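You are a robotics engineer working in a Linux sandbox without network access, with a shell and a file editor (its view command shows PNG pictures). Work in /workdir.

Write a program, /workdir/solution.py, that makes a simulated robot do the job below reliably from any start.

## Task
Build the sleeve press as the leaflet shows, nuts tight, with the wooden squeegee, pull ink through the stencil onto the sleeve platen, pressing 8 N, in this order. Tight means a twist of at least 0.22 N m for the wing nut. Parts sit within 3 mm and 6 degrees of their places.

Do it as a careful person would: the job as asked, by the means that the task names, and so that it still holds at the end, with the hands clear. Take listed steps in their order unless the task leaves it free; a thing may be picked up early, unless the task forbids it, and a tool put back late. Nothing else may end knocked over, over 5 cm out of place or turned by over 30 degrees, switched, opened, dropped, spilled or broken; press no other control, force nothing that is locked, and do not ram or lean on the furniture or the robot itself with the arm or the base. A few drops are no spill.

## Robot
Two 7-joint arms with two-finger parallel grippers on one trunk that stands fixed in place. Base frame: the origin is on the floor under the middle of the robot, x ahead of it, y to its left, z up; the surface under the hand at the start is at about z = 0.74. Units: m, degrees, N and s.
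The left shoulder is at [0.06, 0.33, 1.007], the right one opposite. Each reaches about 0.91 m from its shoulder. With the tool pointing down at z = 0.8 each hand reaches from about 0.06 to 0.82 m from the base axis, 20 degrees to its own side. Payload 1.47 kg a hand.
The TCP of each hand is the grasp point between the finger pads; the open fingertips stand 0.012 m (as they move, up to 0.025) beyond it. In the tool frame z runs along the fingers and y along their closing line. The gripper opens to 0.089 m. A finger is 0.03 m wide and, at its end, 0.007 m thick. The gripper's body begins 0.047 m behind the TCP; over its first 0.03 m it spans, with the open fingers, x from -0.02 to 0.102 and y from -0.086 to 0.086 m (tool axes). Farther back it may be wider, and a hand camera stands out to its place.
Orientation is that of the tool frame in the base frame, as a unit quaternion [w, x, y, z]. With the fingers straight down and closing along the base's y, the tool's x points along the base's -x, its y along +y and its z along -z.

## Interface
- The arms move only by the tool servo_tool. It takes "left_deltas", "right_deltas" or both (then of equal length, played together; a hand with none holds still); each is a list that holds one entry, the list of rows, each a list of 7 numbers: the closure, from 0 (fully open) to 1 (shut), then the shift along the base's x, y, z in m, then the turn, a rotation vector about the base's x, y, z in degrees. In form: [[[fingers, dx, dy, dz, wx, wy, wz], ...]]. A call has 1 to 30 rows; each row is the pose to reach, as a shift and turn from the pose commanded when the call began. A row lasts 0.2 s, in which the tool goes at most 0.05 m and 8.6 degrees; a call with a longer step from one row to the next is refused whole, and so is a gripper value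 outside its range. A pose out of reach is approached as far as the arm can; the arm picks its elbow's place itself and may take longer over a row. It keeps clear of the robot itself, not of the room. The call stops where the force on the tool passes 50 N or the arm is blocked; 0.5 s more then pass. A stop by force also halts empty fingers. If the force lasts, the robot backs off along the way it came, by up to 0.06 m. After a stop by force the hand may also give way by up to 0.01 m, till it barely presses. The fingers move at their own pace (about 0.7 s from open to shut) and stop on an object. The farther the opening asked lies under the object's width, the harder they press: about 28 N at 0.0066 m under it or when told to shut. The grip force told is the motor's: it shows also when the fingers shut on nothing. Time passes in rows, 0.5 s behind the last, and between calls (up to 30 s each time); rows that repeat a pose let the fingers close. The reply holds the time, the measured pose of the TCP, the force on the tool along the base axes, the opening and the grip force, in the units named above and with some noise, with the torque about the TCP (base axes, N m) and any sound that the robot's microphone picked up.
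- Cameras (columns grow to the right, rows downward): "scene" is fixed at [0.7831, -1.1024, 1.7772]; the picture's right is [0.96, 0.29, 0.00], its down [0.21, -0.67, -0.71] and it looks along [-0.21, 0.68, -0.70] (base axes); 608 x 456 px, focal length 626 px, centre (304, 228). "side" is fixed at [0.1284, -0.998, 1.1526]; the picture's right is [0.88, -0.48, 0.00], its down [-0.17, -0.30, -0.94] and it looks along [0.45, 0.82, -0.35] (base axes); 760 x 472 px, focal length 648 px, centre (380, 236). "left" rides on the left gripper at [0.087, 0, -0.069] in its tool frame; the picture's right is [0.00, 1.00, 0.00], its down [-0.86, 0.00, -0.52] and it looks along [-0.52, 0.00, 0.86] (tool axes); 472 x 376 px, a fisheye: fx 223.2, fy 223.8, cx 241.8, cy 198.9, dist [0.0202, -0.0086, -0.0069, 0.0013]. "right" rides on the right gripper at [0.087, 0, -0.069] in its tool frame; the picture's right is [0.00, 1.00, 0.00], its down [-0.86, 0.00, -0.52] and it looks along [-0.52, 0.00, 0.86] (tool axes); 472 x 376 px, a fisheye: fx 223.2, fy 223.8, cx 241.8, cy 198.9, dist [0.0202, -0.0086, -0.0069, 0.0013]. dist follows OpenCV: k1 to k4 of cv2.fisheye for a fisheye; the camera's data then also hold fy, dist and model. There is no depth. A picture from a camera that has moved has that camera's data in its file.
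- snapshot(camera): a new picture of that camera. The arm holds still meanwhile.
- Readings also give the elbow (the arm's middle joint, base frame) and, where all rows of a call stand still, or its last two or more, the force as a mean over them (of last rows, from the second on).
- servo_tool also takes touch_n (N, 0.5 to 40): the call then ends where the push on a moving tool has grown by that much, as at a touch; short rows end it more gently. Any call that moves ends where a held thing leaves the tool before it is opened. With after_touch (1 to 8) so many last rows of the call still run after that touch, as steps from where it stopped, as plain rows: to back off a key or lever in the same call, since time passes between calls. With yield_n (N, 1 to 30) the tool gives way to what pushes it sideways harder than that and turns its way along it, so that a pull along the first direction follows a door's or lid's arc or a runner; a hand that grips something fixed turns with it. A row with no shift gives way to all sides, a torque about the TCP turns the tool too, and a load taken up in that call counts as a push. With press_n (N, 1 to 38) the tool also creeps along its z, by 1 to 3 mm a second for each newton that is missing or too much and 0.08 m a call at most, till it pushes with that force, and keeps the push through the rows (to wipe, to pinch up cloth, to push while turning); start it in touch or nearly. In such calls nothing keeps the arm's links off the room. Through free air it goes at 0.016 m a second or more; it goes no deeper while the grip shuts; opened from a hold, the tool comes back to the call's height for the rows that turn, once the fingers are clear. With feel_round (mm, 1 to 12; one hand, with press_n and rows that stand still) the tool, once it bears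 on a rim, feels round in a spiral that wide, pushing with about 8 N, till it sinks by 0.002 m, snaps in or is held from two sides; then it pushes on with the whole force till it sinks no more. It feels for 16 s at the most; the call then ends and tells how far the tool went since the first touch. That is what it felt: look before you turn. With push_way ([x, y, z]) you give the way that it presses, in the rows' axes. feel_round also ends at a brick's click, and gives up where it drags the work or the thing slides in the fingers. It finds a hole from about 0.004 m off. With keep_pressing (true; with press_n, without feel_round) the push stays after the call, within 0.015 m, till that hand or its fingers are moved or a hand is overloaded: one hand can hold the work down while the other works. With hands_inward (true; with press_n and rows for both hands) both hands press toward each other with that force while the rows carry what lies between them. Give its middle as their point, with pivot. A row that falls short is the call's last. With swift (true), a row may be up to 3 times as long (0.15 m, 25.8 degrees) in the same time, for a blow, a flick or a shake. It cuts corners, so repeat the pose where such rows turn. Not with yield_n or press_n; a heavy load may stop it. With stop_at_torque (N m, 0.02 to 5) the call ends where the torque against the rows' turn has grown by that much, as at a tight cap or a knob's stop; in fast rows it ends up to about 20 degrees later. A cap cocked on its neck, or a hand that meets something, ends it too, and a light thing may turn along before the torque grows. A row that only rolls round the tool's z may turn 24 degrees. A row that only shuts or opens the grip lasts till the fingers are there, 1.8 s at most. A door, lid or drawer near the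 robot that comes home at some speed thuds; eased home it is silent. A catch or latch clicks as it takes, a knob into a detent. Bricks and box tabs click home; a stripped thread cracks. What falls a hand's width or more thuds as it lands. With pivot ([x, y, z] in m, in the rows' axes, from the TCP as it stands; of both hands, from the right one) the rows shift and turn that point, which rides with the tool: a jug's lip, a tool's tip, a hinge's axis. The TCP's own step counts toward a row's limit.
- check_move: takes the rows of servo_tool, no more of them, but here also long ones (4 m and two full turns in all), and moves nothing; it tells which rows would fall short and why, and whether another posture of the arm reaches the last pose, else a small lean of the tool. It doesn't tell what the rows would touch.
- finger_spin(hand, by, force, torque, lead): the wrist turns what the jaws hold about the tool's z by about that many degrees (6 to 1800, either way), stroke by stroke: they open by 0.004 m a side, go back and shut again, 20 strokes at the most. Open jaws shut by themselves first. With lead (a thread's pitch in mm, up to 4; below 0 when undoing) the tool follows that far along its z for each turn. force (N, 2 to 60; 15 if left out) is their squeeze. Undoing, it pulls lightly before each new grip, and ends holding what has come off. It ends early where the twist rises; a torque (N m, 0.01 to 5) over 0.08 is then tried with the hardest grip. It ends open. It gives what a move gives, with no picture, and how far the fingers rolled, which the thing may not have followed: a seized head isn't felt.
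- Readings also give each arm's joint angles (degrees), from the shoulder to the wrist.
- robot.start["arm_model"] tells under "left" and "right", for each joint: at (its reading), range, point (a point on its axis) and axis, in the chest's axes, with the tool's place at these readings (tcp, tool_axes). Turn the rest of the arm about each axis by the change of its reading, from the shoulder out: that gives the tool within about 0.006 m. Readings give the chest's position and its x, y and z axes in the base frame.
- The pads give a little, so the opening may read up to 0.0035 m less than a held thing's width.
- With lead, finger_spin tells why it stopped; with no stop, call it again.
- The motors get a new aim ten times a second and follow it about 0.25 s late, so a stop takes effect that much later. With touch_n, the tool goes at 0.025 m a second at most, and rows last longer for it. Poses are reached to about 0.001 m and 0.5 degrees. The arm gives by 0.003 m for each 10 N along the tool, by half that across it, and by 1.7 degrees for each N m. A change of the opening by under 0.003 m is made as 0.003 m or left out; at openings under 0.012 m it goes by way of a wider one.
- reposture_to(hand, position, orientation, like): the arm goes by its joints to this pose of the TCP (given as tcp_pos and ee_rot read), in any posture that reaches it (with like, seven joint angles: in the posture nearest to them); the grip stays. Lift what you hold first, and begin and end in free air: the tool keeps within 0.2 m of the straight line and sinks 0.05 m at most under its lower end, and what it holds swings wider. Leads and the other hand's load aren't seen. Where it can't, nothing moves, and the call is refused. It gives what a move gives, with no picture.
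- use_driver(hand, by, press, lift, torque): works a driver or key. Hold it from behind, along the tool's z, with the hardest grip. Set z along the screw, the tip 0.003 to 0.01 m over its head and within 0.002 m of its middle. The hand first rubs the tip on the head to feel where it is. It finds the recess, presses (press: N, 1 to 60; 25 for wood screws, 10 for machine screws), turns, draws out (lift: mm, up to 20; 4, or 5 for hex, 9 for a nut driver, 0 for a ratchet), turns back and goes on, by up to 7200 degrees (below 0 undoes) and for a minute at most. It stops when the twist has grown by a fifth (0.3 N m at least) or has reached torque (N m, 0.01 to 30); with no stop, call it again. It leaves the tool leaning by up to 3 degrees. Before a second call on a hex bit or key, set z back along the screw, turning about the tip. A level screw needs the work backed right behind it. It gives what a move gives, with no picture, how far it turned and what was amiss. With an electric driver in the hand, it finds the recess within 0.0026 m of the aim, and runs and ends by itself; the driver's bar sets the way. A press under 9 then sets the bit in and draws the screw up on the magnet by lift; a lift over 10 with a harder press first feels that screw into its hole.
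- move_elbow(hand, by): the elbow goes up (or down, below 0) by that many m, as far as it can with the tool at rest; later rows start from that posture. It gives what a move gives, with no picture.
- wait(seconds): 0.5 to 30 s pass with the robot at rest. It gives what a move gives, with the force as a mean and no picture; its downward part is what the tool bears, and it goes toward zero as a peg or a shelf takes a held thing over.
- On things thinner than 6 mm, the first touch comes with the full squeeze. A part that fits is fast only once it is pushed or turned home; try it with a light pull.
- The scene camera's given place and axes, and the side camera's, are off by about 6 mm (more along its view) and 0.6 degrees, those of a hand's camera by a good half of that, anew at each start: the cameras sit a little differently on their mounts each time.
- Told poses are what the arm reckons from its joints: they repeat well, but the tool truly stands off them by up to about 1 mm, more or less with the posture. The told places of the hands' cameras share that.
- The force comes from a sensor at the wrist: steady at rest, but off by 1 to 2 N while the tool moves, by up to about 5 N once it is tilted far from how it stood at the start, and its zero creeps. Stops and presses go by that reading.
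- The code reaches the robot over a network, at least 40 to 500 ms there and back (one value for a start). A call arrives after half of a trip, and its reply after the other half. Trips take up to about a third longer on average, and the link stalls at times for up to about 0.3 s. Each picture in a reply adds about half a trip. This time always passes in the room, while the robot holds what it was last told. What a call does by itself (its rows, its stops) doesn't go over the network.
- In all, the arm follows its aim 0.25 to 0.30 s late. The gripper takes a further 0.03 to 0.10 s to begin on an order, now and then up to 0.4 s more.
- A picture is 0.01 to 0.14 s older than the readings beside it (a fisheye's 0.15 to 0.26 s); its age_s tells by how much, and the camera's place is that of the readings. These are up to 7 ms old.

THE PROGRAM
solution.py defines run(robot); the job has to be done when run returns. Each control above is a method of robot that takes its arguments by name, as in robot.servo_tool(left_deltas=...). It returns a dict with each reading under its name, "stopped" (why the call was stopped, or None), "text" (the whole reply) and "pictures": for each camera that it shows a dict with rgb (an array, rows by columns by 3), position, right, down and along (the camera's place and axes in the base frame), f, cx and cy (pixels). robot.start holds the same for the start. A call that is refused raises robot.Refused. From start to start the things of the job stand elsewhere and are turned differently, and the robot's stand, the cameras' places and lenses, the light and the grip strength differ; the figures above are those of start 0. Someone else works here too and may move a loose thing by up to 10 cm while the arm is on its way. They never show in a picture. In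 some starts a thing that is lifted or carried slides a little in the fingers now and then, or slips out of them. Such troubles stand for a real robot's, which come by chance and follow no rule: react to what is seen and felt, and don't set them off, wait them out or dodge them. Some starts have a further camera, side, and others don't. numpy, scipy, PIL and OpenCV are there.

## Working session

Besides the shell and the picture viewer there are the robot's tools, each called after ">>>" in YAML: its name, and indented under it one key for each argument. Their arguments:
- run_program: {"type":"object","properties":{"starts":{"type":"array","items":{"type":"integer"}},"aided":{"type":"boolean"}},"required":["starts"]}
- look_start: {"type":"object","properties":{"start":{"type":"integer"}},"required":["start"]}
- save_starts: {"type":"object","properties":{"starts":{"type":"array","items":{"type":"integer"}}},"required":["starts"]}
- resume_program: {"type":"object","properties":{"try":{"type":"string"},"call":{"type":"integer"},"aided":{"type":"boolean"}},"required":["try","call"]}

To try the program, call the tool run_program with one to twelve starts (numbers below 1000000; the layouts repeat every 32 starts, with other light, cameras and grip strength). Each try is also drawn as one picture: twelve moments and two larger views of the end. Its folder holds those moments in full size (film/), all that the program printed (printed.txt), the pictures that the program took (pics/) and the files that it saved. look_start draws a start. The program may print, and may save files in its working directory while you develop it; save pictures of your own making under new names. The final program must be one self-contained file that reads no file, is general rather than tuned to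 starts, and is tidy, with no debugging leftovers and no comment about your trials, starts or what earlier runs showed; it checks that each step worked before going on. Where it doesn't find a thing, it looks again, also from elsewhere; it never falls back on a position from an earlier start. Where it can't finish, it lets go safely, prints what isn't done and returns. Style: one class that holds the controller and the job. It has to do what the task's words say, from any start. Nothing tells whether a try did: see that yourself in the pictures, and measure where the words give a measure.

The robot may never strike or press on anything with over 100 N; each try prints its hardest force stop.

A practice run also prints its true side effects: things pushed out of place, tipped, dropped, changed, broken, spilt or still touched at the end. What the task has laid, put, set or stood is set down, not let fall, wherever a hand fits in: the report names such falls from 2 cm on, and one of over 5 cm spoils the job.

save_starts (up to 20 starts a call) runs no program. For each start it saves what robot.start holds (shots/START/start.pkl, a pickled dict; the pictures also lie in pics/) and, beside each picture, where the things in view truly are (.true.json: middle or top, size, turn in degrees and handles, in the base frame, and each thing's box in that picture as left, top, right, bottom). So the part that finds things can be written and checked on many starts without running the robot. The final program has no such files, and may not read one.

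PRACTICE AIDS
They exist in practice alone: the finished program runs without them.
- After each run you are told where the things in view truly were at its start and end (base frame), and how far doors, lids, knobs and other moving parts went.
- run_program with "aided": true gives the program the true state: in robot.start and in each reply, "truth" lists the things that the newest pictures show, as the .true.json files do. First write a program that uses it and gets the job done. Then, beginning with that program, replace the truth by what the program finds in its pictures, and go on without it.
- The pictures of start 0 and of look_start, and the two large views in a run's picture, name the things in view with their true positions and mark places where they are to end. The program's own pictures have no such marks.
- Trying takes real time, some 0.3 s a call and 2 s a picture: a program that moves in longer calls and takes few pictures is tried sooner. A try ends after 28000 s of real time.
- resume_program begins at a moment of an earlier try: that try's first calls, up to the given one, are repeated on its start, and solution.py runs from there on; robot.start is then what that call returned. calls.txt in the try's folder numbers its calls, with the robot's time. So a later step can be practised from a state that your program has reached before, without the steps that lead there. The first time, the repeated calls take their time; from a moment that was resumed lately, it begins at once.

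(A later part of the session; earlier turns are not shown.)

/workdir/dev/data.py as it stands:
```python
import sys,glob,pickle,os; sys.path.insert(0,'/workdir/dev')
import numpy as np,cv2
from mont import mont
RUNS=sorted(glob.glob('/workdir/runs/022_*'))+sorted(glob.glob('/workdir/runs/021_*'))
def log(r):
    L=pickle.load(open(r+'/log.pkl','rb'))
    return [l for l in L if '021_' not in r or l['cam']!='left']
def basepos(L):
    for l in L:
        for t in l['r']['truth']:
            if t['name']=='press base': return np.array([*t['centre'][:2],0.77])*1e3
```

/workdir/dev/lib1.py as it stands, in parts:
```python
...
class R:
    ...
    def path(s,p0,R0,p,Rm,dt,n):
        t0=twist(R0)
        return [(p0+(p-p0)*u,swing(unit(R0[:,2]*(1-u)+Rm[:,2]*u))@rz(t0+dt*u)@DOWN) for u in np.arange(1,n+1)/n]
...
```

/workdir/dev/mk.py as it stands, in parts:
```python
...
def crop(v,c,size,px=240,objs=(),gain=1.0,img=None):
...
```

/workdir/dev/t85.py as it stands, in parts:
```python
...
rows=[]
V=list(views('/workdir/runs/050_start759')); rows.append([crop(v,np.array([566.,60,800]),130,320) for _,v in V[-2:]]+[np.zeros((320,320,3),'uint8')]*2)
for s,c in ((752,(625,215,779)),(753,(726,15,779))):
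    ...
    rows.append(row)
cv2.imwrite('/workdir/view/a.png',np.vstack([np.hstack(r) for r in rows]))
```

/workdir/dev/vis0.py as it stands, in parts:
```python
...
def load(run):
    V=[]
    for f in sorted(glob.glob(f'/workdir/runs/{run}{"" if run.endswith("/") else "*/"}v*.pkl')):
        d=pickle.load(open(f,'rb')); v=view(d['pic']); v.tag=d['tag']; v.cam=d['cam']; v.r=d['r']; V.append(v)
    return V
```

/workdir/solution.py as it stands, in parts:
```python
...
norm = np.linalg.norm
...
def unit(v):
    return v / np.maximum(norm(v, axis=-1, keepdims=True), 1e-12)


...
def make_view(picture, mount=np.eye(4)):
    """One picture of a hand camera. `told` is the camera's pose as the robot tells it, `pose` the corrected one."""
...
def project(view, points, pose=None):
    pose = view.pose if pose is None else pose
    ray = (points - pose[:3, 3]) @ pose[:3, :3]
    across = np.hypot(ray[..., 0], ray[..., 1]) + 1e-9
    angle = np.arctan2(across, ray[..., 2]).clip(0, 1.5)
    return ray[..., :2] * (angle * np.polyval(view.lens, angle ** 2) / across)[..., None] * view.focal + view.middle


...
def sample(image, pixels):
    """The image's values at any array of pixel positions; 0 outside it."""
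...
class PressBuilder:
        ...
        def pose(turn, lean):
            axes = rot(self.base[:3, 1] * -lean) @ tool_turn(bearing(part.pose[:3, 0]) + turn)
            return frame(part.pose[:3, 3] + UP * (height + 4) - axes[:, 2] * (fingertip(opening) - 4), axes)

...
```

>>> run_program:
  starts: [760,761,762,763,764,765,766,767,768,769,770,771]
  aided: false

```text
start 760: the program ran to its end; ended at 1994 s after 969 calls; force stops 0; side effects: none; picture: runs/051_start760/film.png
truly, at the start (base frame, m): rail spacer middle [0.581, -0.462, 0.749], turned 179.0 degrees; rail washer middle [0.631, -0.355, 0.762], turned -90.0 degrees; rail spacer middle [0.483, -0.417, 0.761], turned -22.0 degrees; rail washer middle [0.631, -0.411, 0.762], turned -90.0 degrees; register rail middle [0.696, -0.295, 0.762], turned -90.0 degrees; platen riser middle [0.431, -0.304, 0.761], turned 0.0 degrees; sleeve platen middle [0.571, -0.198, 0.758], turned -90.0 degrees; sleeve screen middle [0.615, 0.365, 0.769], turned -90.0 degrees; wing nut middle [0.411, -0.399, 0.76], turned -73.0 degrees; screen pad middle [0.371, -0.05, 0.755], turned -148.0 degrees; wing nut middle [0.579, -0.283, 0.76], turned 36.0 degrees; screen pad middle [0.384, 0.293, 0.761], turned 160.0 degrees; register fork middle [0.407, 0.457, 0.757], turned -15.0 degrees; wooden squeegee middle [0.557, 0.221, 0.789], turned 53.0 degrees; press base middle [0.571, 0.01, 0.783], turned -90.0 degrees; press board middle [0.571, 0.01, 0.755], turned -90.0 degrees
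truly, at the end (base frame, m): rail washer middle [0.676, -0.094, 0.802], turned -91.0 degrees; rail spacer middle [0.676, -0.095, 0.779], turned -23.0 degrees; rail washer middle [0.676, 0.115, 0.801], turned -128.0 degrees; register rail middle [0.676, 0.01, 0.798], turned -90.0 degrees; platen riser middle [0.566, 0.011, 0.779], turned -90.0 degrees; sleeve platen middle [0.566, 0.01, 0.793], turned -90.0 degrees; sleeve screen middle [0.575, 0.008, 0.809], turned -90.0 degrees; wing nut middle [0.675, 0.115, 0.813], turned 162.0 degrees; screen pad middle [0.461, 0.065, 0.792], turned 173.0 degrees; wing nut middle [0.675, -0.095, 0.813], turned -126.0 degrees; screen pad middle [0.461, -0.045, 0.792], turned -165.0 degrees; register fork middle [0.676, 0.01, 0.812], turned 90.0 degrees; wooden squeegee middle [0.558, 0.22, 0.789], turned 53.0 degrees
wing nut tightened with 0.64 N m
wing nut tightened with 0.45 N m
printing: stopped in row 18 (left hand): the held thing left the tool; the commanded pose is now the measured one
printing: there is no room for the fingers
printing: there is no room for the fingers
stroke pulled with 8.1 N; 100% of the print shows
Done.

start 761: the program ran to its end; ended at 1470 s after 888 calls; force stops 0; side effects: none; picture: runs/051_start761/film.png
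truly, at the start (base frame, m): rail spacer middle [0.451, -0.128, 0.761], turned 39.0 degrees; rail washer middle [0.631, -0.305, 0.762], turned -90.0 degrees; rail spacer middle [0.548, -0.359, 0.761], turned 153.0 degrees; rail washer middle [0.631, -0.361, 0.762], turned -90.0 degrees; register rail middle [0.696, -0.245, 0.762], turned -90.0 degrees; platen riser middle [0.553, -0.269, 0.761], turned 139.0 degrees; sleeve platen middle [0.571, -0.148, 0.758], turned -90.0 degrees; sleeve screen middle [0.615, 0.415, 0.769], turned -90.0 degrees; wing nut middle [0.429, -0.273, 0.76], turned 161.0 degrees; screen pad middle [0.447, 0.235, 0.767], turned 17.0 degrees; wing nut middle [0.474, -0.368, 0.76], turned -102.0 degrees; screen pad middle [0.529, 0.274, 0.767], turned -55.0 degrees; register fork middle [0.389, 0.429, 0.748], turned 92.0 degrees; wooden squeegee middle [0.611, 0.27, 0.789], turned -90.0 degrees; press base middle [0.571, 0.06, 0.783], turned -90.0 degrees; press board middle [0.571, 0.06, 0.755], turned -90.0 degrees
truly, at the end (base frame, m): rail spacer middle [0.677, -0.044, 0.779], turned 54.0 degrees; rail washer middle [0.677, -0.044, 0.802], turned -90.0 degrees; rail spacer middle [0.676, 0.166, 0.779], turned 112.0 degrees; rail washer middle [0.676, 0.165, 0.802], turned -57.0 degrees; register rail middle [0.676, 0.06, 0.798], turned -90.0 degrees; platen riser middle [0.567, 0.061, 0.779], turned 90.0 degrees; sleeve platen middle [0.566, 0.061, 0.793], turned -90.0 degrees; sleeve screen middle [0.575, 0.059, 0.809], turned -90.0 degrees; wing nut middle [0.676, -0.044, 0.813], turned -115.0 degrees; screen pad middle [0.462, 0.115, 0.792], turned 128.0 degrees; wing nut middle [0.675, 0.166, 0.813], turned -127.0 degrees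; screen pad middle [0.462, 0.005, 0.792], turned 93.0 degrees; register fork middle [0.676, 0.06, 0.812], turned -90.0 degrees; wooden squeegee middle [0.612, 0.27, 0.789], turned -90.0 degrees
wing nut tightened with 0.41 N m
wing nut tightened with 0.79 N m
stroke pulled with 8.3 N; 100% of the print shows
Done.

start 762: the program ran to its end; ended at 1547 s after 905 calls; force stops 0; side effects: none; picture: runs/051_start762/film.png
truly, at the start (base frame, m): rail spacer middle [0.495, -0.432, 0.761], turned 109.0 degrees; rail washer middle [0.631, -0.355, 0.762], turned -90.0 degrees; rail spacer middle [0.451, -0.434, 0.761], turned -95.0 degrees; rail washer middle [0.631, -0.411, 0.762], turned -90.0 degrees; register rail middle [0.696, -0.295, 0.762], turned -90.0 degrees; platen riser middle [0.571, -0.287, 0.761], turned -90.0 degrees; sleeve platen middle [0.536, -0.214, 0.758], turned 90.0 degrees; sleeve screen middle [0.615, 0.365, 0.769], turned -90.0 degrees; wing nut middle [0.566, -0.437, 0.76], turned 24.0 degrees; screen pad middle [0.519, 0.261, 0.767], turned -14.0 degrees; wing nut middle [0.547, -0.377, 0.76], turned -16.0 degrees; screen pad middle [0.429, 0.306, 0.767], turned -138.0 degrees; register fork middle [0.417, 0.366, 0.76], turned -99.0 degrees; wooden squeegee middle [0.523, 0.466, 0.777], turned -1.0 degrees; press base middle [0.571, 0.01, 0.783], turned -90.0 degrees; press board middle [0.571, 0.01, 0.755], turned -90.0 degrees
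truly, at the end (base frame, m): rail spacer middle [0.676, -0.094, 0.779], turned 110.0 degrees; rail washer middle [0.675, -0.093, 0.801], turned -92.0 degrees; rail spacer middle [0.675, 0.116, 0.779], turned 27.0 degrees; rail washer middle [0.675, 0.117, 0.801], turned 8.0 degrees; register rail middle [0.676, 0.011, 0.798], turned -90.0 degrees; platen riser middle [0.567, 0.012, 0.779], turned -90.0 degrees; sleeve platen middle [0.566, 0.012, 0.793], turned 90.0 degrees; sleeve screen middle [0.576, 0.011, 0.809], turned -90.0 degrees; wing nut middle [0.676, 0.116, 0.813], turned 100.0 degrees; screen pad middle [0.462, -0.044, 0.792], turned -122.0 degrees; wing nut middle [0.676, -0.094, 0.813], turned 154.0 degrees; screen pad middle [0.462, 0.066, 0.792], turned 102.0 degrees; register fork middle [0.676, 0.011, 0.811], turned -90.0 degrees; wooden squeegee middle [0.524, 0.466, 0.777], turned -1.0 degrees
wing nut tightened with 0.63 N m
wing nut tightened with 0.50 N m
stroke pulled with 7.8 N; 98% of the print shows
Done.

start 763: the program ran to its end; ended at 1583 s after 996 calls; force stops 0; side effects: none; picture: runs/051_start763/film.png
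truly, at the start (base frame, m): rail spacer middle [0.273, -0.287, 0.761], turned -152.0 degrees; rail washer middle [0.481, -0.455, 0.762], turned -90.0 degrees; rail spacer middle [0.246, -0.357, 0.749], turned -90.0 degrees; rail washer middle [0.481, -0.511, 0.762], turned -90.0 degrees; register rail middle [0.64, -0.411, 0.759], turned 149.0 degrees; platen riser middle [0.414, -0.331, 0.761], turned 94.0 degrees; sleeve platen middle [0.267, -0.517, 0.758], turned 7.0 degrees; sleeve screen middle [0.465, 0.265, 0.769], turned -90.0 degrees; wing nut middle [0.424, -0.527, 0.76], turned 140.0 degrees; screen pad middle [0.312, 0.342, 0.767], turned -107.0 degrees; wing nut middle [0.472, -0.281, 0.76], turned 18.0 degrees; screen pad middle [0.28, 0.085, 0.767], turned 78.0 degrees; register fork middle [0.257, 0.222, 0.758], turned 165.0 degrees; wooden squeegee middle [0.384, 0.127, 0.789], turned 24.0 degrees; press base middle [0.421, -0.09, 0.783], turned -90.0 degrees; press board middle [0.421, -0.09, 0.755], turned -90.0 degrees
truly, at the end (base frame, m): rail washer middle [0.526, -0.193, 0.802], turned -90.0 degrees; rail washer middle [0.526, 0.016, 0.801], turned -89.0 degrees; register rail middle [0.526, -0.088, 0.798], turned -90.0 degrees; platen riser middle [0.417, -0.089, 0.779], turned 90.0 degrees; sleeve platen middle [0.417, -0.089, 0.793], turned 90.0 degrees; sleeve screen middle [0.425, -0.089, 0.809], turned -90.0 degrees; wing nut middle [0.526, 0.016, 0.813], turned -14.0 degrees; screen pad middle [0.312, -0.144, 0.792], turned -88.0 degrees; wing nut middle [0.525, -0.194, 0.813], turned -127.0 degrees; screen pad middle [0.312, -0.034, 0.792], turned -111.0 degrees; register fork middle [0.526, -0.088, 0.812], turned 90.0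 degrees; wooden squeegee middle [0.384, 0.127, 0.789], turned 24.0 degrees
wing nut tightened with 0.49 N m
wing nut tightened with 0.42 N m
fitting a fork: it does not click home
stroke pulled with 8.1 N; 99% of the print shows
Done.

start 764: the program ran to its end; ended at 1685 s after 987 calls; force stops 0; side effects: none; picture: runs/051_start764/film.png
truly, at the start (base frame, m): rail spacer middle [0.426, -0.108, 0.749], turned 79.0 degrees; rail washer middle [0.681, -0.355, 0.762], turned -90.0 degrees; rail spacer middle [0.433, -0.162, 0.749], turned -99.0 degrees; rail washer middle [0.681, -0.411, 0.762], turned -90.0 degrees; register rail middle [0.746, -0.295, 0.762], turned -90.0 degrees; platen riser middle [0.568, -0.227, 0.761], turned 111.0 degrees; sleeve platen middle [0.557, -0.497, 0.752], turned 121.0 degrees; sleeve screen middle [0.665, 0.365, 0.769], turned -90.0 degrees; wing nut middle [0.68, -0.196, 0.76], turned -64.0 degrees; screen pad middle [0.458, 0.199, 0.767], turned -38.0 degrees; wing nut middle [0.589, -0.379, 0.76], turned -2.0 degrees; screen pad middle [0.522, 0.326, 0.767], turned -21.0 degrees; register fork middle [0.513, 0.425, 0.76], turned 137.0 degrees; wooden squeegee middle [0.574, 0.241, 0.789], turned -80.0 degrees; press base middle [0.621, 0.01, 0.783], turned -90.0 degrees; press board middle [0.621, 0.01, 0.755], turned -90.0 degrees
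truly, at the end (base frame, m): rail spacer middle [0.726, -0.095, 0.779], turned -109.0 degrees; rail washer middle [0.725, -0.095, 0.801], turned -93.0 degrees; rail spacer middle [0.726, 0.114, 0.779], turned 19.0 degrees; rail washer middle [0.726, 0.115, 0.801], turned 53.0 degrees; register rail middle [0.726, 0.01, 0.798], turned -90.0 degrees; platen riser middle [0.618, 0.009, 0.779], turned 91.0 degrees; sleeve platen middle [0.616, 0.009, 0.793], turned 90.0 degrees; sleeve screen middle [0.625, 0.009, 0.809], turned -90.0 degrees; wing nut middle [0.726, -0.096, 0.813], turned 98.0 degrees; screen pad middle [0.512, -0.045, 0.792], turned -67.0 degrees; wing nut middle [0.726, 0.114, 0.813], turned 93.0 degrees; screen pad middle [0.512, 0.065, 0.792], turned 118.0 degrees; register fork middle [0.726, 0.01, 0.811], turned 90.0 degrees; wooden squeegee middle [0.575, 0.241, 0.789], turned -80.0 degrees
wing nut tightened with 0.46 N m
wing nut tightened with 0.67 N m
fitting a pad: the grip missed
fitting a pad: the platen seems to have been moved
stroke pulled with 8.4 N; 99% of the print shows
Done.

start 765: the program ran to its end; ended at 1433 s after 855 calls; force stops 0; side effects: none; picture: runs/051_start765/film.png
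truly, at the start (base frame, m): rail spacer middle [0.271, -0.141, 0.761], turned 71.0 degrees; rail washer middle [0.481, -0.305, 0.762], turned -90.0 degrees; rail spacer middle [0.425, -0.371, 0.761], turned -8.0 degrees; rail washer middle [0.481, -0.361, 0.762], turned -90.0 degrees; register rail middle [0.631, -0.266, 0.759], turned -145.0 degrees; platen riser middle [0.35, -0.322, 0.761], turned 22.0 degrees; sleeve platen middle [0.421, -0.148, 0.758], turned -90.0 degrees; sleeve screen middle [0.465, 0.415, 0.769], turned -90.0 degrees; wing nut middle [0.275, -0.397, 0.75], turned 130.0 degrees; screen pad middle [0.408, 0.28, 0.767], turned 8.0 degrees; wing nut middle [0.336, -0.218, 0.76], turned -55.0 degrees; screen pad middle [0.355, 0.298, 0.767], turned -2.0 degrees; register fork middle [0.323, 0.407, 0.76], turned -70.0 degrees; wooden squeegee middle [0.26, 0.252, 0.789], turned -155.0 degrees; press base middle [0.421, 0.06, 0.783], turned -90.0 degrees; press board middle [0.421, 0.06, 0.755], turned -90.0 degrees
truly, at the end (base frame, m): rail spacer middle [0.526, -0.045, 0.779], turned 66.0 degrees; rail washer middle [0.525, -0.044, 0.801], turned -90.0 degrees; rail spacer middle [0.526, 0.165, 0.779], turned 11.0 degrees; rail washer middle [0.526, 0.165, 0.801], turned -90.0 degrees; register rail middle [0.526, 0.06, 0.798], turned -90.0 degrees; platen riser middle [0.417, 0.061, 0.779], turned 90.0 degrees; sleeve platen middle [0.417, 0.061, 0.793], turned -90.0 degrees; sleeve screen middle [0.427, 0.06, 0.809], turned -90.0 degrees; wing nut middle [0.525, 0.165, 0.813], turned -26.0 degrees; screen pad middle [0.311, 0.005, 0.792], turned 52.0 degrees; wing nut middle [0.525, -0.045, 0.813], turned -26.0 degrees; screen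 pad middle [0.311, 0.115, 0.792], turned 50.0 degrees; register fork middle [0.526, 0.06, 0.811], turned 90.0 degrees; wooden squeegee middle [0.286, 0.252, 0.789], turned -155.0 degrees; red t-shirt middle [0.46, -0.637, 0.766], its own corners (two of the hem, then the upper outer ends) [[0.453, -0.655, 0.741], [0.511, -0.621, 0.741], [0.547, -0.599, 0.745], [0.387, -0.703, 0.741]], the middle of its top edge [0.575, -0.636, 0.741], 24% lying open
wing nut tightened with 0.62 N m
wing nut tightened with 0.55 N m
stroke pulled with 7.9 N; 100% of the print shows
Done.

start 766: the program ran to its end; ended at 1486 s after 916 calls; force stops 0; side effects: none; picture: runs/051_start766/film.png
truly, at the start (base frame, m): rail spacer middle [0.365, -0.318, 0.761], turned 133.0 degrees; rail washer middle [0.581, -0.355, 0.762], turned -90.0 degrees; rail spacer middle [0.543, -0.348, 0.761], turned -41.0 degrees; rail washer middle [0.581, -0.411, 0.762], turned -90.0 degrees; register rail middle [0.646, -0.295, 0.762], turned -90.0 degrees; platen riser middle [0.521, -0.287, 0.761], turned -90.0 degrees; sleeve platen middle [0.521, -0.198, 0.758], turned -90.0 degrees; sleeve screen middle [0.565, 0.365, 0.769], turned -90.0 degrees; wing nut middle [0.391, -0.432, 0.758], turned 126.0 degrees; screen pad middle [0.354, -0.056, 0.767], turned -169.0 degrees; wing nut middle [0.462, -0.408, 0.76], turned 131.0 degrees; screen pad middle [0.357, 0.432, 0.767], turned 177.0 degrees; register fork middle [0.475, 0.185, 0.76], turned -20.0 degrees; wooden squeegee middle [0.369, 0.19, 0.789], turned 0.0 degrees; press base middle [0.521, 0.01, 0.783], turned -90.0 degrees; press board middle [0.521, 0.01, 0.755], turned -90.0 degrees
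truly, at the end (base frame, m): rail spacer middle [0.626, -0.095, 0.779], turned 139.0 degrees; rail washer middle [0.627, -0.095, 0.802], turned -89.0 degrees; rail spacer middle [0.625, 0.115, 0.779], turned -14.0 degrees; rail washer middle [0.626, 0.114, 0.802], turned -68.0 degrees; register rail middle [0.627, 0.009, 0.798], turned -90.0 degrees; platen riser middle [0.518, 0.009, 0.779], turned -90.0 degrees; sleeve platen middle [0.516, 0.009, 0.793], turned -90.0 degrees; sleeve screen middle [0.526, 0.009, 0.809], turned -90.0 degrees; wing nut middle [0.626, 0.115, 0.813], turned -127.0 degrees; screen pad middle [0.412, 0.065, 0.792], turned 45.0 degrees; wing nut middle [0.626, -0.095, 0.813], turned -124.0 degrees; screen pad middle [0.412, -0.045, 0.792], turned 98.0 degrees; register fork middle [0.627, 0.009, 0.812], turned -90.0 degrees; wooden squeegee middle [0.392, 0.19, 0.789], turned 0.0 degrees; red t-shirt middle [0.56, -0.687, 0.766], its own corners (two of the hem, then the upper outer ends) [[0.553, -0.705, 0.741], [0.611, -0.671, 0.741], [0.647, -0.649, 0.745], [0.487, -0.753, 0.741]], the middle of its top edge [0.675, -0.686, 0.741], 24% lying open
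fitting a nut: stopped in row 5 (right hand): the held thing left the tool; the commanded pose is now the measured one
wing nut tightened with 0.54 N m
fitting a nut: stopped in row 5 (right hand): the held thing left the tool; the commanded pose is now the measured one
wing nut tightened with 0.53 N m
fitting a pad: there is no room for the fingers
stroke pulled with 8.6 N; 100% of the print shows
Done.

start 767: the program ran to its end; ended at 1790 s after 1002 calls; force stops 0; side effects: none; picture: runs/051_start767/film.png
truly, at the start (base frame, m): rail spacer middle [0.347, -0.192, 0.761], turned 75.0 degrees; rail washer middle [0.531, -0.305, 0.762], turned -90.0 degrees; rail spacer middle [0.462, -0.288, 0.761], turned 30.0 degrees; rail washer middle [0.531, -0.361, 0.762], turned -90.0 degrees; register rail middle [0.596, -0.245, 0.762], turned -90.0 degrees; platen riser middle [0.438, -0.384, 0.761], turned 101.0 degrees; sleeve platen middle [0.471, -0.148, 0.758], turned -90.0 degrees; sleeve screen middle [0.515, 0.415, 0.769], turned -90.0 degrees; wing nut middle [0.423, -0.233, 0.76], turned 5.0 degrees; screen pad middle [0.291, 0.449, 0.755], turned -176.0 degrees; wing nut middle [0.333, -0.297, 0.76], turned -114.0 degrees; screen pad middle [0.402, 0.229, 0.767], turned 73.0 degrees; register fork middle [0.413, 0.304, 0.76], turned 177.0 degrees; wooden squeegee middle [0.326, 0.395, 0.789], turned -8.0 degrees; press base middle [0.471, 0.06, 0.783], turned -90.0 degrees; press board middle [0.471, 0.06, 0.755], turned -90.0 degrees
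truly, at the end (base frame, m): rail spacer middle [0.577, -0.046, 0.779], turned 84.0 degrees; rail washer middle [0.577, -0.046, 0.801], turned -102.0 degrees; rail spacer middle [0.577, 0.164, 0.779], turned 76.0 degrees; rail washer middle [0.578, 0.164, 0.801], turned -59.0 degrees; register rail middle [0.577, 0.06, 0.798], turned -90.0 degrees; platen riser middle [0.469, 0.06, 0.779], turned 90.0 degrees; sleeve platen middle [0.468, 0.059, 0.793], turned -90.0 degrees; sleeve screen middle [0.476, 0.059, 0.809], turned -90.0 degrees; wing nut middle [0.576, -0.046, 0.813], turned 152.0 degrees; screen pad middle [0.363, 0.115, 0.792], turned 148.0 degrees; wing nut middle [0.577, 0.164, 0.813], turned -167.0 degrees; screen pad middle [0.363, 0.005, 0.792], turned 89.0 degrees; register fork middle [0.577, 0.06, 0.811], turned 89.0 degrees; wooden squeegee middle [0.345, 0.393, 0.789], turned -7.0 degrees; red t-shirt middle [0.51, -0.637, 0.766], its own corners (two of the hem, then the upper outer ends) [[0.502, -0.655, 0.741], [0.561, -0.621, 0.741], [0.597, -0.599, 0.745], [0.437, -0.703, 0.741]], the middle of its top edge [0.625, -0.637, 0.741], 24% lying open
fitting a rail: stopped in row 5 (right hand): the held thing left the tool; the commanded pose is now the measured one
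wing nut tightened with 0.67 N m
wing nut tightened with 0.43 N m
fitting a riser: stopped in row 3 (right hand): the held thing left the tool; the commanded pose is now the measured one
fitting a platen: stopped in row 6 (right hand): the held thing left the tool; the commanded pose is now the measured one
fitting a platen: stopped in row 6 (right hand): the held thing left the tool; the commanded pose is now the measured one
stroke pulled with 8.2 N; 99% of the print shows
putting the squeegee back: something is in the way
getting clear: stopped in row 5 (left hand): the held thing left the tool; the commanded pose is now the measured one
Done.

start 768: the program ran to its end; ended at 1510 s after 854 calls; force stops 0; side effects: none; picture: runs/051_start768/film.png
truly, at the start (base frame, m): rail spacer middle [0.388, -0.295, 0.761], turned 10.0 degrees; rail washer middle [0.581, -0.455, 0.762], turned -90.0 degrees; rail spacer middle [0.38, -0.399, 0.761], turned -22.0 degrees; rail washer middle [0.581, -0.511, 0.762], turned -90.0 degrees; register rail middle [0.745, -0.399, 0.759], turned -22.0 degrees; platen riser middle [0.521, -0.387, 0.761], turned -90.0 degrees; sleeve platen middle [0.521, -0.298, 0.758], turned -90.0 degrees; sleeve screen middle [0.565, 0.265, 0.769], turned -90.0 degrees; wing nut middle [0.529, -0.522, 0.76], turned -140.0 degrees; screen pad middle [0.355, -0.048, 0.767], turned 102.0 degrees; wing nut middle [0.387, -0.482, 0.76], turned 144.0 degrees; screen pad middle [0.372, 0.152, 0.767], turned -39.0 degrees; register fork middle [0.381, 0.296, 0.76], turned -54.0 degrees; wooden squeegee middle [0.477, 0.139, 0.789], turned 23.0 degrees; press base middle [0.521, -0.09, 0.783], turned -90.0 degrees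; press board middle [0.521, -0.09, 0.755], turned -90.0 degrees
truly, at the end (base frame, m): rail spacer middle [0.626, -0.196, 0.779], turned -4.0 degrees; rail washer middle [0.625, -0.196, 0.802], turned -91.0 degrees; rail spacer middle [0.626, 0.015, 0.779], turned -28.0 degrees; rail washer middle [0.627, 0.014, 0.802], turned -91.0 degrees; register rail middle [0.626, -0.089, 0.798], turned 90.0 degrees; platen riser middle [0.518, -0.089, 0.779], turned -90.0 degrees; sleeve platen middle [0.517, -0.09, 0.793], turned -90.0 degrees; sleeve screen middle [0.525, -0.09, 0.809], turned -90.0 degrees; wing nut middle [0.626, -0.195, 0.813], turned -117.0 degrees; screen pad middle [0.412, -0.145, 0.792], turned 168.0 degrees; wing nut middle [0.626, 0.015, 0.813], turned -127.0 degrees; screen pad middle [0.412, -0.035, 0.792], turned 160.0 degrees; register fork middle [0.626, -0.089, 0.812], turned 90.0 degrees; wooden squeegee middle [0.478, 0.139, 0.789], turned 23.0 degrees
wing nut tightened with 0.41 N m
wing nut tightened with 0.69 N m
stroke pulled with 8.1 N; 100% of the print shows
Done.

start 769: the program ran to its end; ended at 1994 s after 995 calls; force stops 0; side effects: none; picture: runs/051_start769/film.png
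truly, at the start (base frame, m): rail spacer middle [0.478, -0.277, 0.761], turned -113.0 degrees; rail washer middle [0.631, -0.355, 0.762], turned -90.0 degrees; rail spacer middle [0.377, -0.357, 0.749], turned 99.0 degrees; rail washer middle [0.631, -0.411, 0.762], turned -90.0 degrees; register rail middle [0.696, -0.295, 0.762], turned -90.0 degrees; platen riser middle [0.571, -0.287, 0.761], turned -90.0 degrees; sleeve platen middle [0.571, -0.198, 0.758], turned -90.0 degrees; sleeve screen middle [0.615, 0.365, 0.769], turned -90.0 degrees; wing nut middle [0.401, -0.156, 0.75], turned 68.0 degrees; screen pad middle [0.412, -0.087, 0.767], turned -41.0 degrees; wing nut middle [0.454, -0.425, 0.76], turned 32.0 degrees; screen pad middle [0.525, 0.198, 0.767], turned -39.0 degrees; register fork middle [0.417, 0.395, 0.76], turned 101.0 degrees; wooden squeegee middle [0.407, 0.305, 0.789], turned 85.0 degrees; press base middle [0.571, 0.01, 0.783], turned -90.0 degrees; press board middle [0.571, 0.01, 0.755], turned -90.0 degrees
truly, at the end (base frame, m): rail spacer middle [0.676, -0.095, 0.779], turned -114.0 degrees; rail washer middle [0.676, -0.095, 0.802], turned -91.0 degrees; rail spacer middle [0.677, 0.115, 0.779], turned -112.0 degrees; rail washer middle [0.677, 0.115, 0.801], turned -60.0 degrees; register rail middle [0.676, 0.01, 0.798], turned 90.0 degrees; platen riser middle [0.567, 0.01, 0.779], turned -90.0 degrees; sleeve platen middle [0.566, 0.009, 0.793], turned -90.0 degrees; sleeve screen middle [0.577, 0.011, 0.809], turned -90.0 degrees; wing nut middle [0.675, -0.095, 0.813], turned -124.0 degrees; screen pad middle [0.462, 0.065, 0.792], turned -49.0 degrees; wing nut middle [0.676, 0.115, 0.813], turned 153.0 degrees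; screen pad middle [0.462, -0.045, 0.792], turned -105.0 degrees; register fork middle [0.676, 0.01, 0.812], turned 90.0 degrees; wooden squeegee middle [0.433, 0.305, 0.789], turned -95.0 degrees
wing nut tightened with 0.62 N m
wing nut tightened with 0.54 N m
printing: the blade does not meet the stencil
stroke pulled with 7.9 N; 100% of the print shows
Done.

start 770: the program ran to its end; ended at 1610 s after 938 calls; force stops 0; side effects: none; picture: runs/051_start770/film.png
truly, at the start (base frame, m): rail spacer middle [0.412, -0.309, 0.761], turned 129.0 degrees; rail washer middle [0.481, -0.305, 0.762], turned -90.0 degrees; rail spacer middle [0.348, -0.376, 0.761], turned -163.0 degrees; rail washer middle [0.481, -0.361, 0.762], turned -90.0 degrees; register rail middle [0.546, -0.245, 0.762], turned -90.0 degrees; platen riser middle [0.421, -0.237, 0.761], turned -90.0 degrees; sleeve platen middle [0.429, -0.162, 0.758], turned 82.0 degrees; sleeve screen middle [0.465, 0.415, 0.769], turned -90.0 degrees; wing nut middle [0.407, -0.366, 0.76], turned -42.0 degrees; screen pad middle [0.232, 0.448, 0.755], turned 174.0 degrees; wing nut middle [0.26, -0.159, 0.76], turned -127.0 degrees; screen pad middle [0.3, 0.576, 0.755], turned -99.0 degrees; register fork middle [0.297, 0.372, 0.76], turned -170.0 degrees; wooden squeegee middle [0.331, 0.253, 0.789], turned 46.0 degrees; press base middle [0.421, 0.06, 0.783], turned -90.0 degrees; press board middle [0.421, 0.06, 0.755], turned -90.0 degrees
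truly, at the end (base frame, m): rail spacer middle [0.526, -0.045, 0.779], turned 143.0 degrees; rail washer middle [0.527, -0.045, 0.802], turned -89.0 degrees; rail spacer middle [0.527, 0.164, 0.779], turned -156.0 degrees; rail washer middle [0.527, 0.164, 0.801], turned -91.0 degrees; register rail middle [0.527, 0.059, 0.798], turned -90.0 degrees; platen riser middle [0.417, 0.059, 0.779], turned -90.0 degrees; sleeve platen middle [0.416, 0.059, 0.793], turned 90.0 degrees; sleeve screen middle [0.426, 0.06, 0.809], turned -90.0 degrees; wing nut middle [0.526, 0.165, 0.813], turned -27.0 degrees; screen pad middle [0.312, 0.005, 0.792], turned 54.0 degrees; wing nut middle [0.526, -0.045, 0.813], turned 151.0 degrees; screen pad middle [0.312, 0.115, 0.792], turned -137.0 degrees; register fork middle [0.527, 0.059, 0.812], turned 90.0 degrees; wooden squeegee middle [0.332, 0.253, 0.789], turned 45.0 degrees; red t-shirt middle [0.46, -0.637, 0.766], its own corners (two of the hem, then the upper outer ends) [[0.453, -0.655, 0.741], [0.511, -0.621, 0.741], [0.547, -0.599, 0.745], [0.387, -0.703, 0.741]], the middle of its top edge [0.575, -0.636, 0.741], 24% lying open
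fitting a rail: it does not sit in its place
wing nut tightened with 0.42 N m
wing nut tightened with 0.55 N m
stroke pulled with 8.0 N; 100% of the print shows
Done.

start 771: the program ran to its end; ended at 1876 s after 934 calls; force stops 0; side effects: none; picture: runs/051_start771/film.png
truly, at the start (base frame, m): rail spacer middle [0.317, -0.3, 0.761], turned -170.0 degrees; rail washer middle [0.531, -0.305, 0.762], turned -90.0 degrees; rail spacer middle [0.44, -0.318, 0.761], turned 162.0 degrees; rail washer middle [0.531, -0.361, 0.762], turned -90.0 degrees; register rail middle [0.596, -0.245, 0.762], turned -90.0 degrees; platen riser middle [0.487, -0.31, 0.761], turned 0.0 degrees; sleeve platen middle [0.471, -0.148, 0.758], turned -90.0 degrees; sleeve screen middle [0.515, 0.415, 0.769], turned -90.0 degrees; wing nut middle [0.297, -0.086, 0.749], turned 128.0 degrees; screen pad middle [0.335, 0.24, 0.767], turned 169.0 degrees; wing nut middle [0.382, -0.28, 0.76], turned -74.0 degrees; screen pad middle [0.368, 0.49, 0.767], turned -122.0 degrees; register fork middle [0.349, 0.362, 0.76], turned -73.0 degrees; wooden squeegee middle [0.449, 0.271, 0.789], turned 142.0 degrees; press base middle [0.471, 0.06, 0.783], turned -90.0 degrees; press board middle [0.471, 0.06, 0.755], turned -90.0 degrees
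truly, at the end (base frame, m): rail spacer middle [0.577, 0.165, 0.779], turned -171.0 degrees; rail washer middle [0.577, -0.045, 0.801], turned -90.0 degrees; rail spacer middle [0.576, -0.044, 0.779], turned 154.0 degrees; rail washer middle [0.576, 0.166, 0.801], turned -60.0 degrees; register rail middle [0.577, 0.061, 0.798], turned -90.0 degrees; platen riser middle [0.467, 0.061, 0.779], turned -89.0 degrees; sleeve platen middle [0.467, 0.061, 0.793], turned -90.0 degrees; sleeve screen middle [0.475, 0.06, 0.809], turned -90.0 degrees; wing nut middle [0.576, -0.044, 0.813], turned -83.0 degrees; screen pad middle [0.362, 0.005, 0.792], turned 124.0 degrees; wing nut middle [0.576, 0.166, 0.813], turned 4.0 degrees; screen pad middle [0.362, 0.115, 0.792], turned 121.0 degrees; register fork middle [0.577, 0.061, 0.811], turned 90.0 degrees; wooden squeegee middle [0.448, 0.271, 0.789], turned 142.0 degrees; red t-shirt middle [0.51, -0.637, 0.766], its own corners (two of the hem, then the upper outer ends) [[0.503, -0.655, 0.741], [0.561, -0.621, 0.741], [0.597, -0.599, 0.745], [0.437, -0.703, 0.741]], the middle of its top edge [0.625, -0.636, 0.741], 24% lying open
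wing nut tightened with 0.55 N m
fitting a nut: stopped in row 5 (right hand): the held thing left the tool; the commanded pose is now the measured one
wing nut tightened with 0.56 N m
stroke pulled with 7.4 N; 96% of the print shows
Done.
```

```bash
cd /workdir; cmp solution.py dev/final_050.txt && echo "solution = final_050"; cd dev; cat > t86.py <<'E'
from mk import *
import json
def files(s):
    return sorted([f for f in glob.glob(f'/workdir/runs/051_start{s}/pics/*.png') if not os.path.basename(f).startswith('000')],key=lambda f:int(os.path.basename(f).split('_')[0]))
def view(f):
    p=json.load(open(f[:-3]+'json')); p['rgb']=cv2.imread(f)[...,::-1].copy(); return make_view(p)
P={760:(566,10),761:(566,61),762:(566,12),763:(417,-89),764:(616,9),765:(417,61),766:(516,9),767:(468,59),768:(517,-90),769:(566,9),770:(416,59),771:(467,61)}
ims=[]
for s,c in P.items():
    im=crop(view(files(s)[-1]),np.array([*c,800.]),90,220,gain=1.2); cv2.putText(im,str(s),(4,18),0,0.55,(255,255,255),1); ims.append(im)
for s,c in ((760,(676,115,779)),(763,(526,16,779)),(763,(526,-194,779))):
    c=np.array(c,float); F=files(s); V=[(os.path.basename(f),view(f)) for f in F[len(F)//2:]]
    late=[(n,v) for n,v in V if sample(v.usable,project(v,c[None]))[0]>0.9 and norm(v.pose[:3,3]-c)<420]
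    late.sort(key=lambda nv:unit(nv[1].pose[:3,3]-c)[2])
    for n,v in late[:4]:
        im=crop(v,c+[0,0,10],110,220,gain=1.5); cv2.putText(im,f'{s} y{c[1]:.0f} {n[:4]}',(4,18),0,0.55,(255,255,255),1); ims.append(im)
while len(ims)%6: ims.append(ims[0]*0)
cv2.imwrite('/workdir/view/a.png',np.vstack([np.hstack(ims[i:i+6]) for i in range(0,len(ims),6)]))
E
python t86.py; for s in $(seq 748 759); do echo -n "$s:$(grep -c 'left the tool' ../runs/050_start$s/printed.txt) "; done; echo; for s in $(seq 760 771); do echo -n "$s:$(grep -c 'left the tool' ../runs/051_start$s/printed.txt) "; done; echo; cat ../runs/05[01]_start*/printed.txt | grep -o -E "tightened with [0-9.]+" | sort | sed -n '1p;$p'; cat ../runs/05[01]_start*/printed.txt | grep -o -E "pulled with [0-9.]+" | sort | sed -n '1p;$p'; grep -i -n -E "snap|click" ../runs/051_start763/calls.txt | head
```

```text
solution = final_050
748:2 749:0 750:0 751:1 752:1 753:2 754:1 755:0 756:0 757:0 758:0 759:0 
760:1 761:0 762:0 763:0 764:0 765:0 766:2 767:5 768:0 769:0 770:0 771:1 
tightened with 0.41
tightened with 0.79
pulled with 7.4
pulled with 8.8
3:3 8.7 s snapshot
7:7 19.8 s snapshot
10:10 24.5 s snapshot
12:12 26.5 s snapshot
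14:14 28.4 s snapshot
18:18 31.9 s snapshot
21:21 34.9 s snapshot
24:24 37.8 s snapshot
27:27 40.7 s snapshot
34:34 58.1 s snapshot
```

View /workdir/view/a.png

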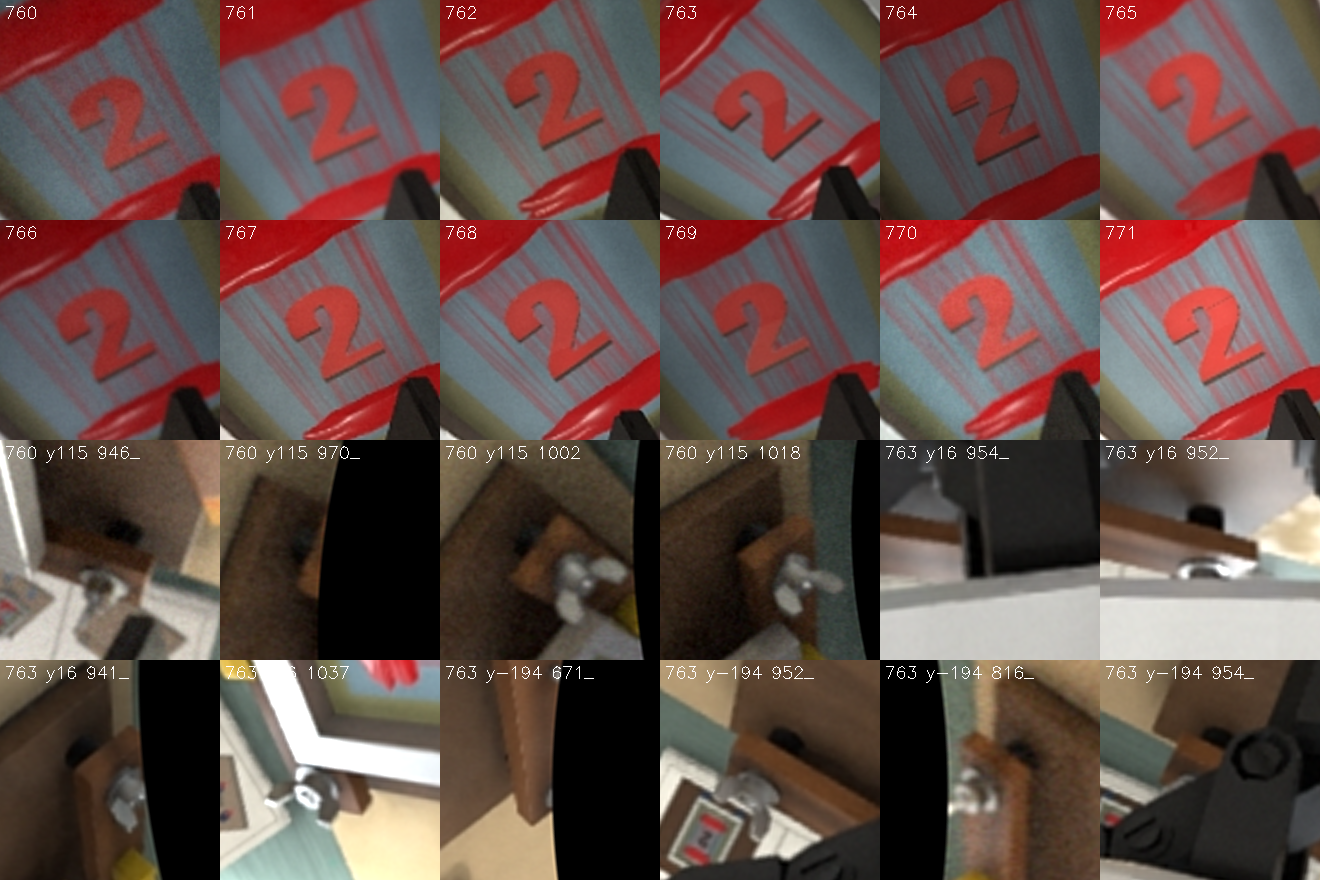

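View /workdir/runs/051_start767/film.png

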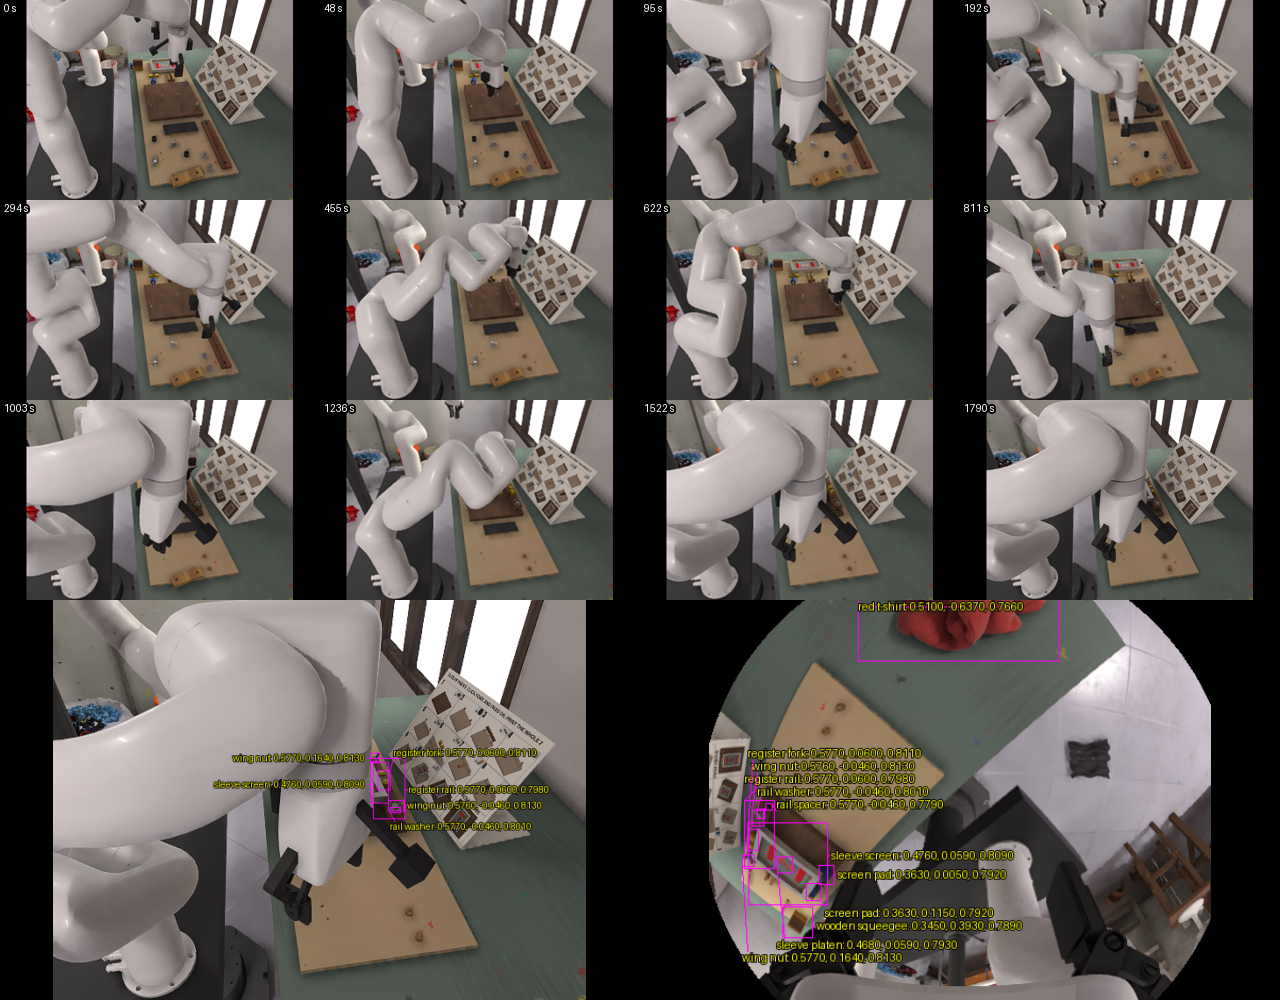

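```bash
cd /workdir/dev; cat > t87.py <<'E'
from mk import *
import json
def files(d):
    return sorted([f for f in glob.glob(f'/workdir/runs/{d}/pics/*.png') if not os.path.basename(f).startswith('000')],key=lambda f:int(os.path.basename(f).split('_')[0]))
def view(f):
    p=json.load(open(f[:-3]+'json')); p['rgb']=cv2.imread(f)[...,::-1].copy(); return make_view(p)
rows=[]
for d,c in (('051_start764',(616,9)),('051_start771',(467,61)),('050_start759',(567,59))):
    c=np.array([*c,800.]); V=[(os.path.basename(f),view(f)) for f in files(d)[-7:]]
    V=[(n,v) for n,v in V if sample(v.usable,project(v,c[None]))[0]>0.9]; V.sort(key=lambda nv:norm(nv[1].pose[:3,3]-c)); row=[]
    for n,v in V[:3]:
        im=crop(v,c,60,400,gain=1.4); cv2.putText(im,f'{d[-3:]} {n}',(4,18),0,0.55,(255,255,255),1); row.append(im)
    rows.append(np.hstack(row))
cv2.imwrite('/workdir/view/a.png',np.vstack(rows))
E
python t87.py; tail -32 ../runs/051_start764/calls.txt | cut -c1-150
```

```text
956 1625.2 s snapshot
957 1626.8 s servo_tool
958 1626.9 s snapshot
959 1628.1 s servo_tool
960 1629.4 s servo_tool
961 1629.7 s snapshot
962 1631.7 s servo_tool
963 1633.1 s servo_tool
964 1638.5 s servo_tool
965 1642.2 s servo_tool
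966 1648.8 s servo_tool
967 1650.5 s servo_tool
968 1651.8 s servo_tool
969 1651.9 s snapshot
970 1653.7 s servo_tool
971 1656.6 s servo_tool
972 1658.8 s servo_tool
973 1659.6 s servo_tool
974 1665.1 s servo_tool
975 1666.4 s servo_tool
976 1668.0 s servo_tool
977 1671.5 s servo_tool
978 1671.6 s snapshot
979 1673.3 s servo_tool
980 1673.5 s snapshot
981 1675.2 s servo_tool
982 1675.3 s snapshot
983 1679.1 s servo_tool
984 1679.2 s snapshot
985 1680.8 s servo_tool
986 1680.9 s snapshot
987 1684.8 s servo_tool
```

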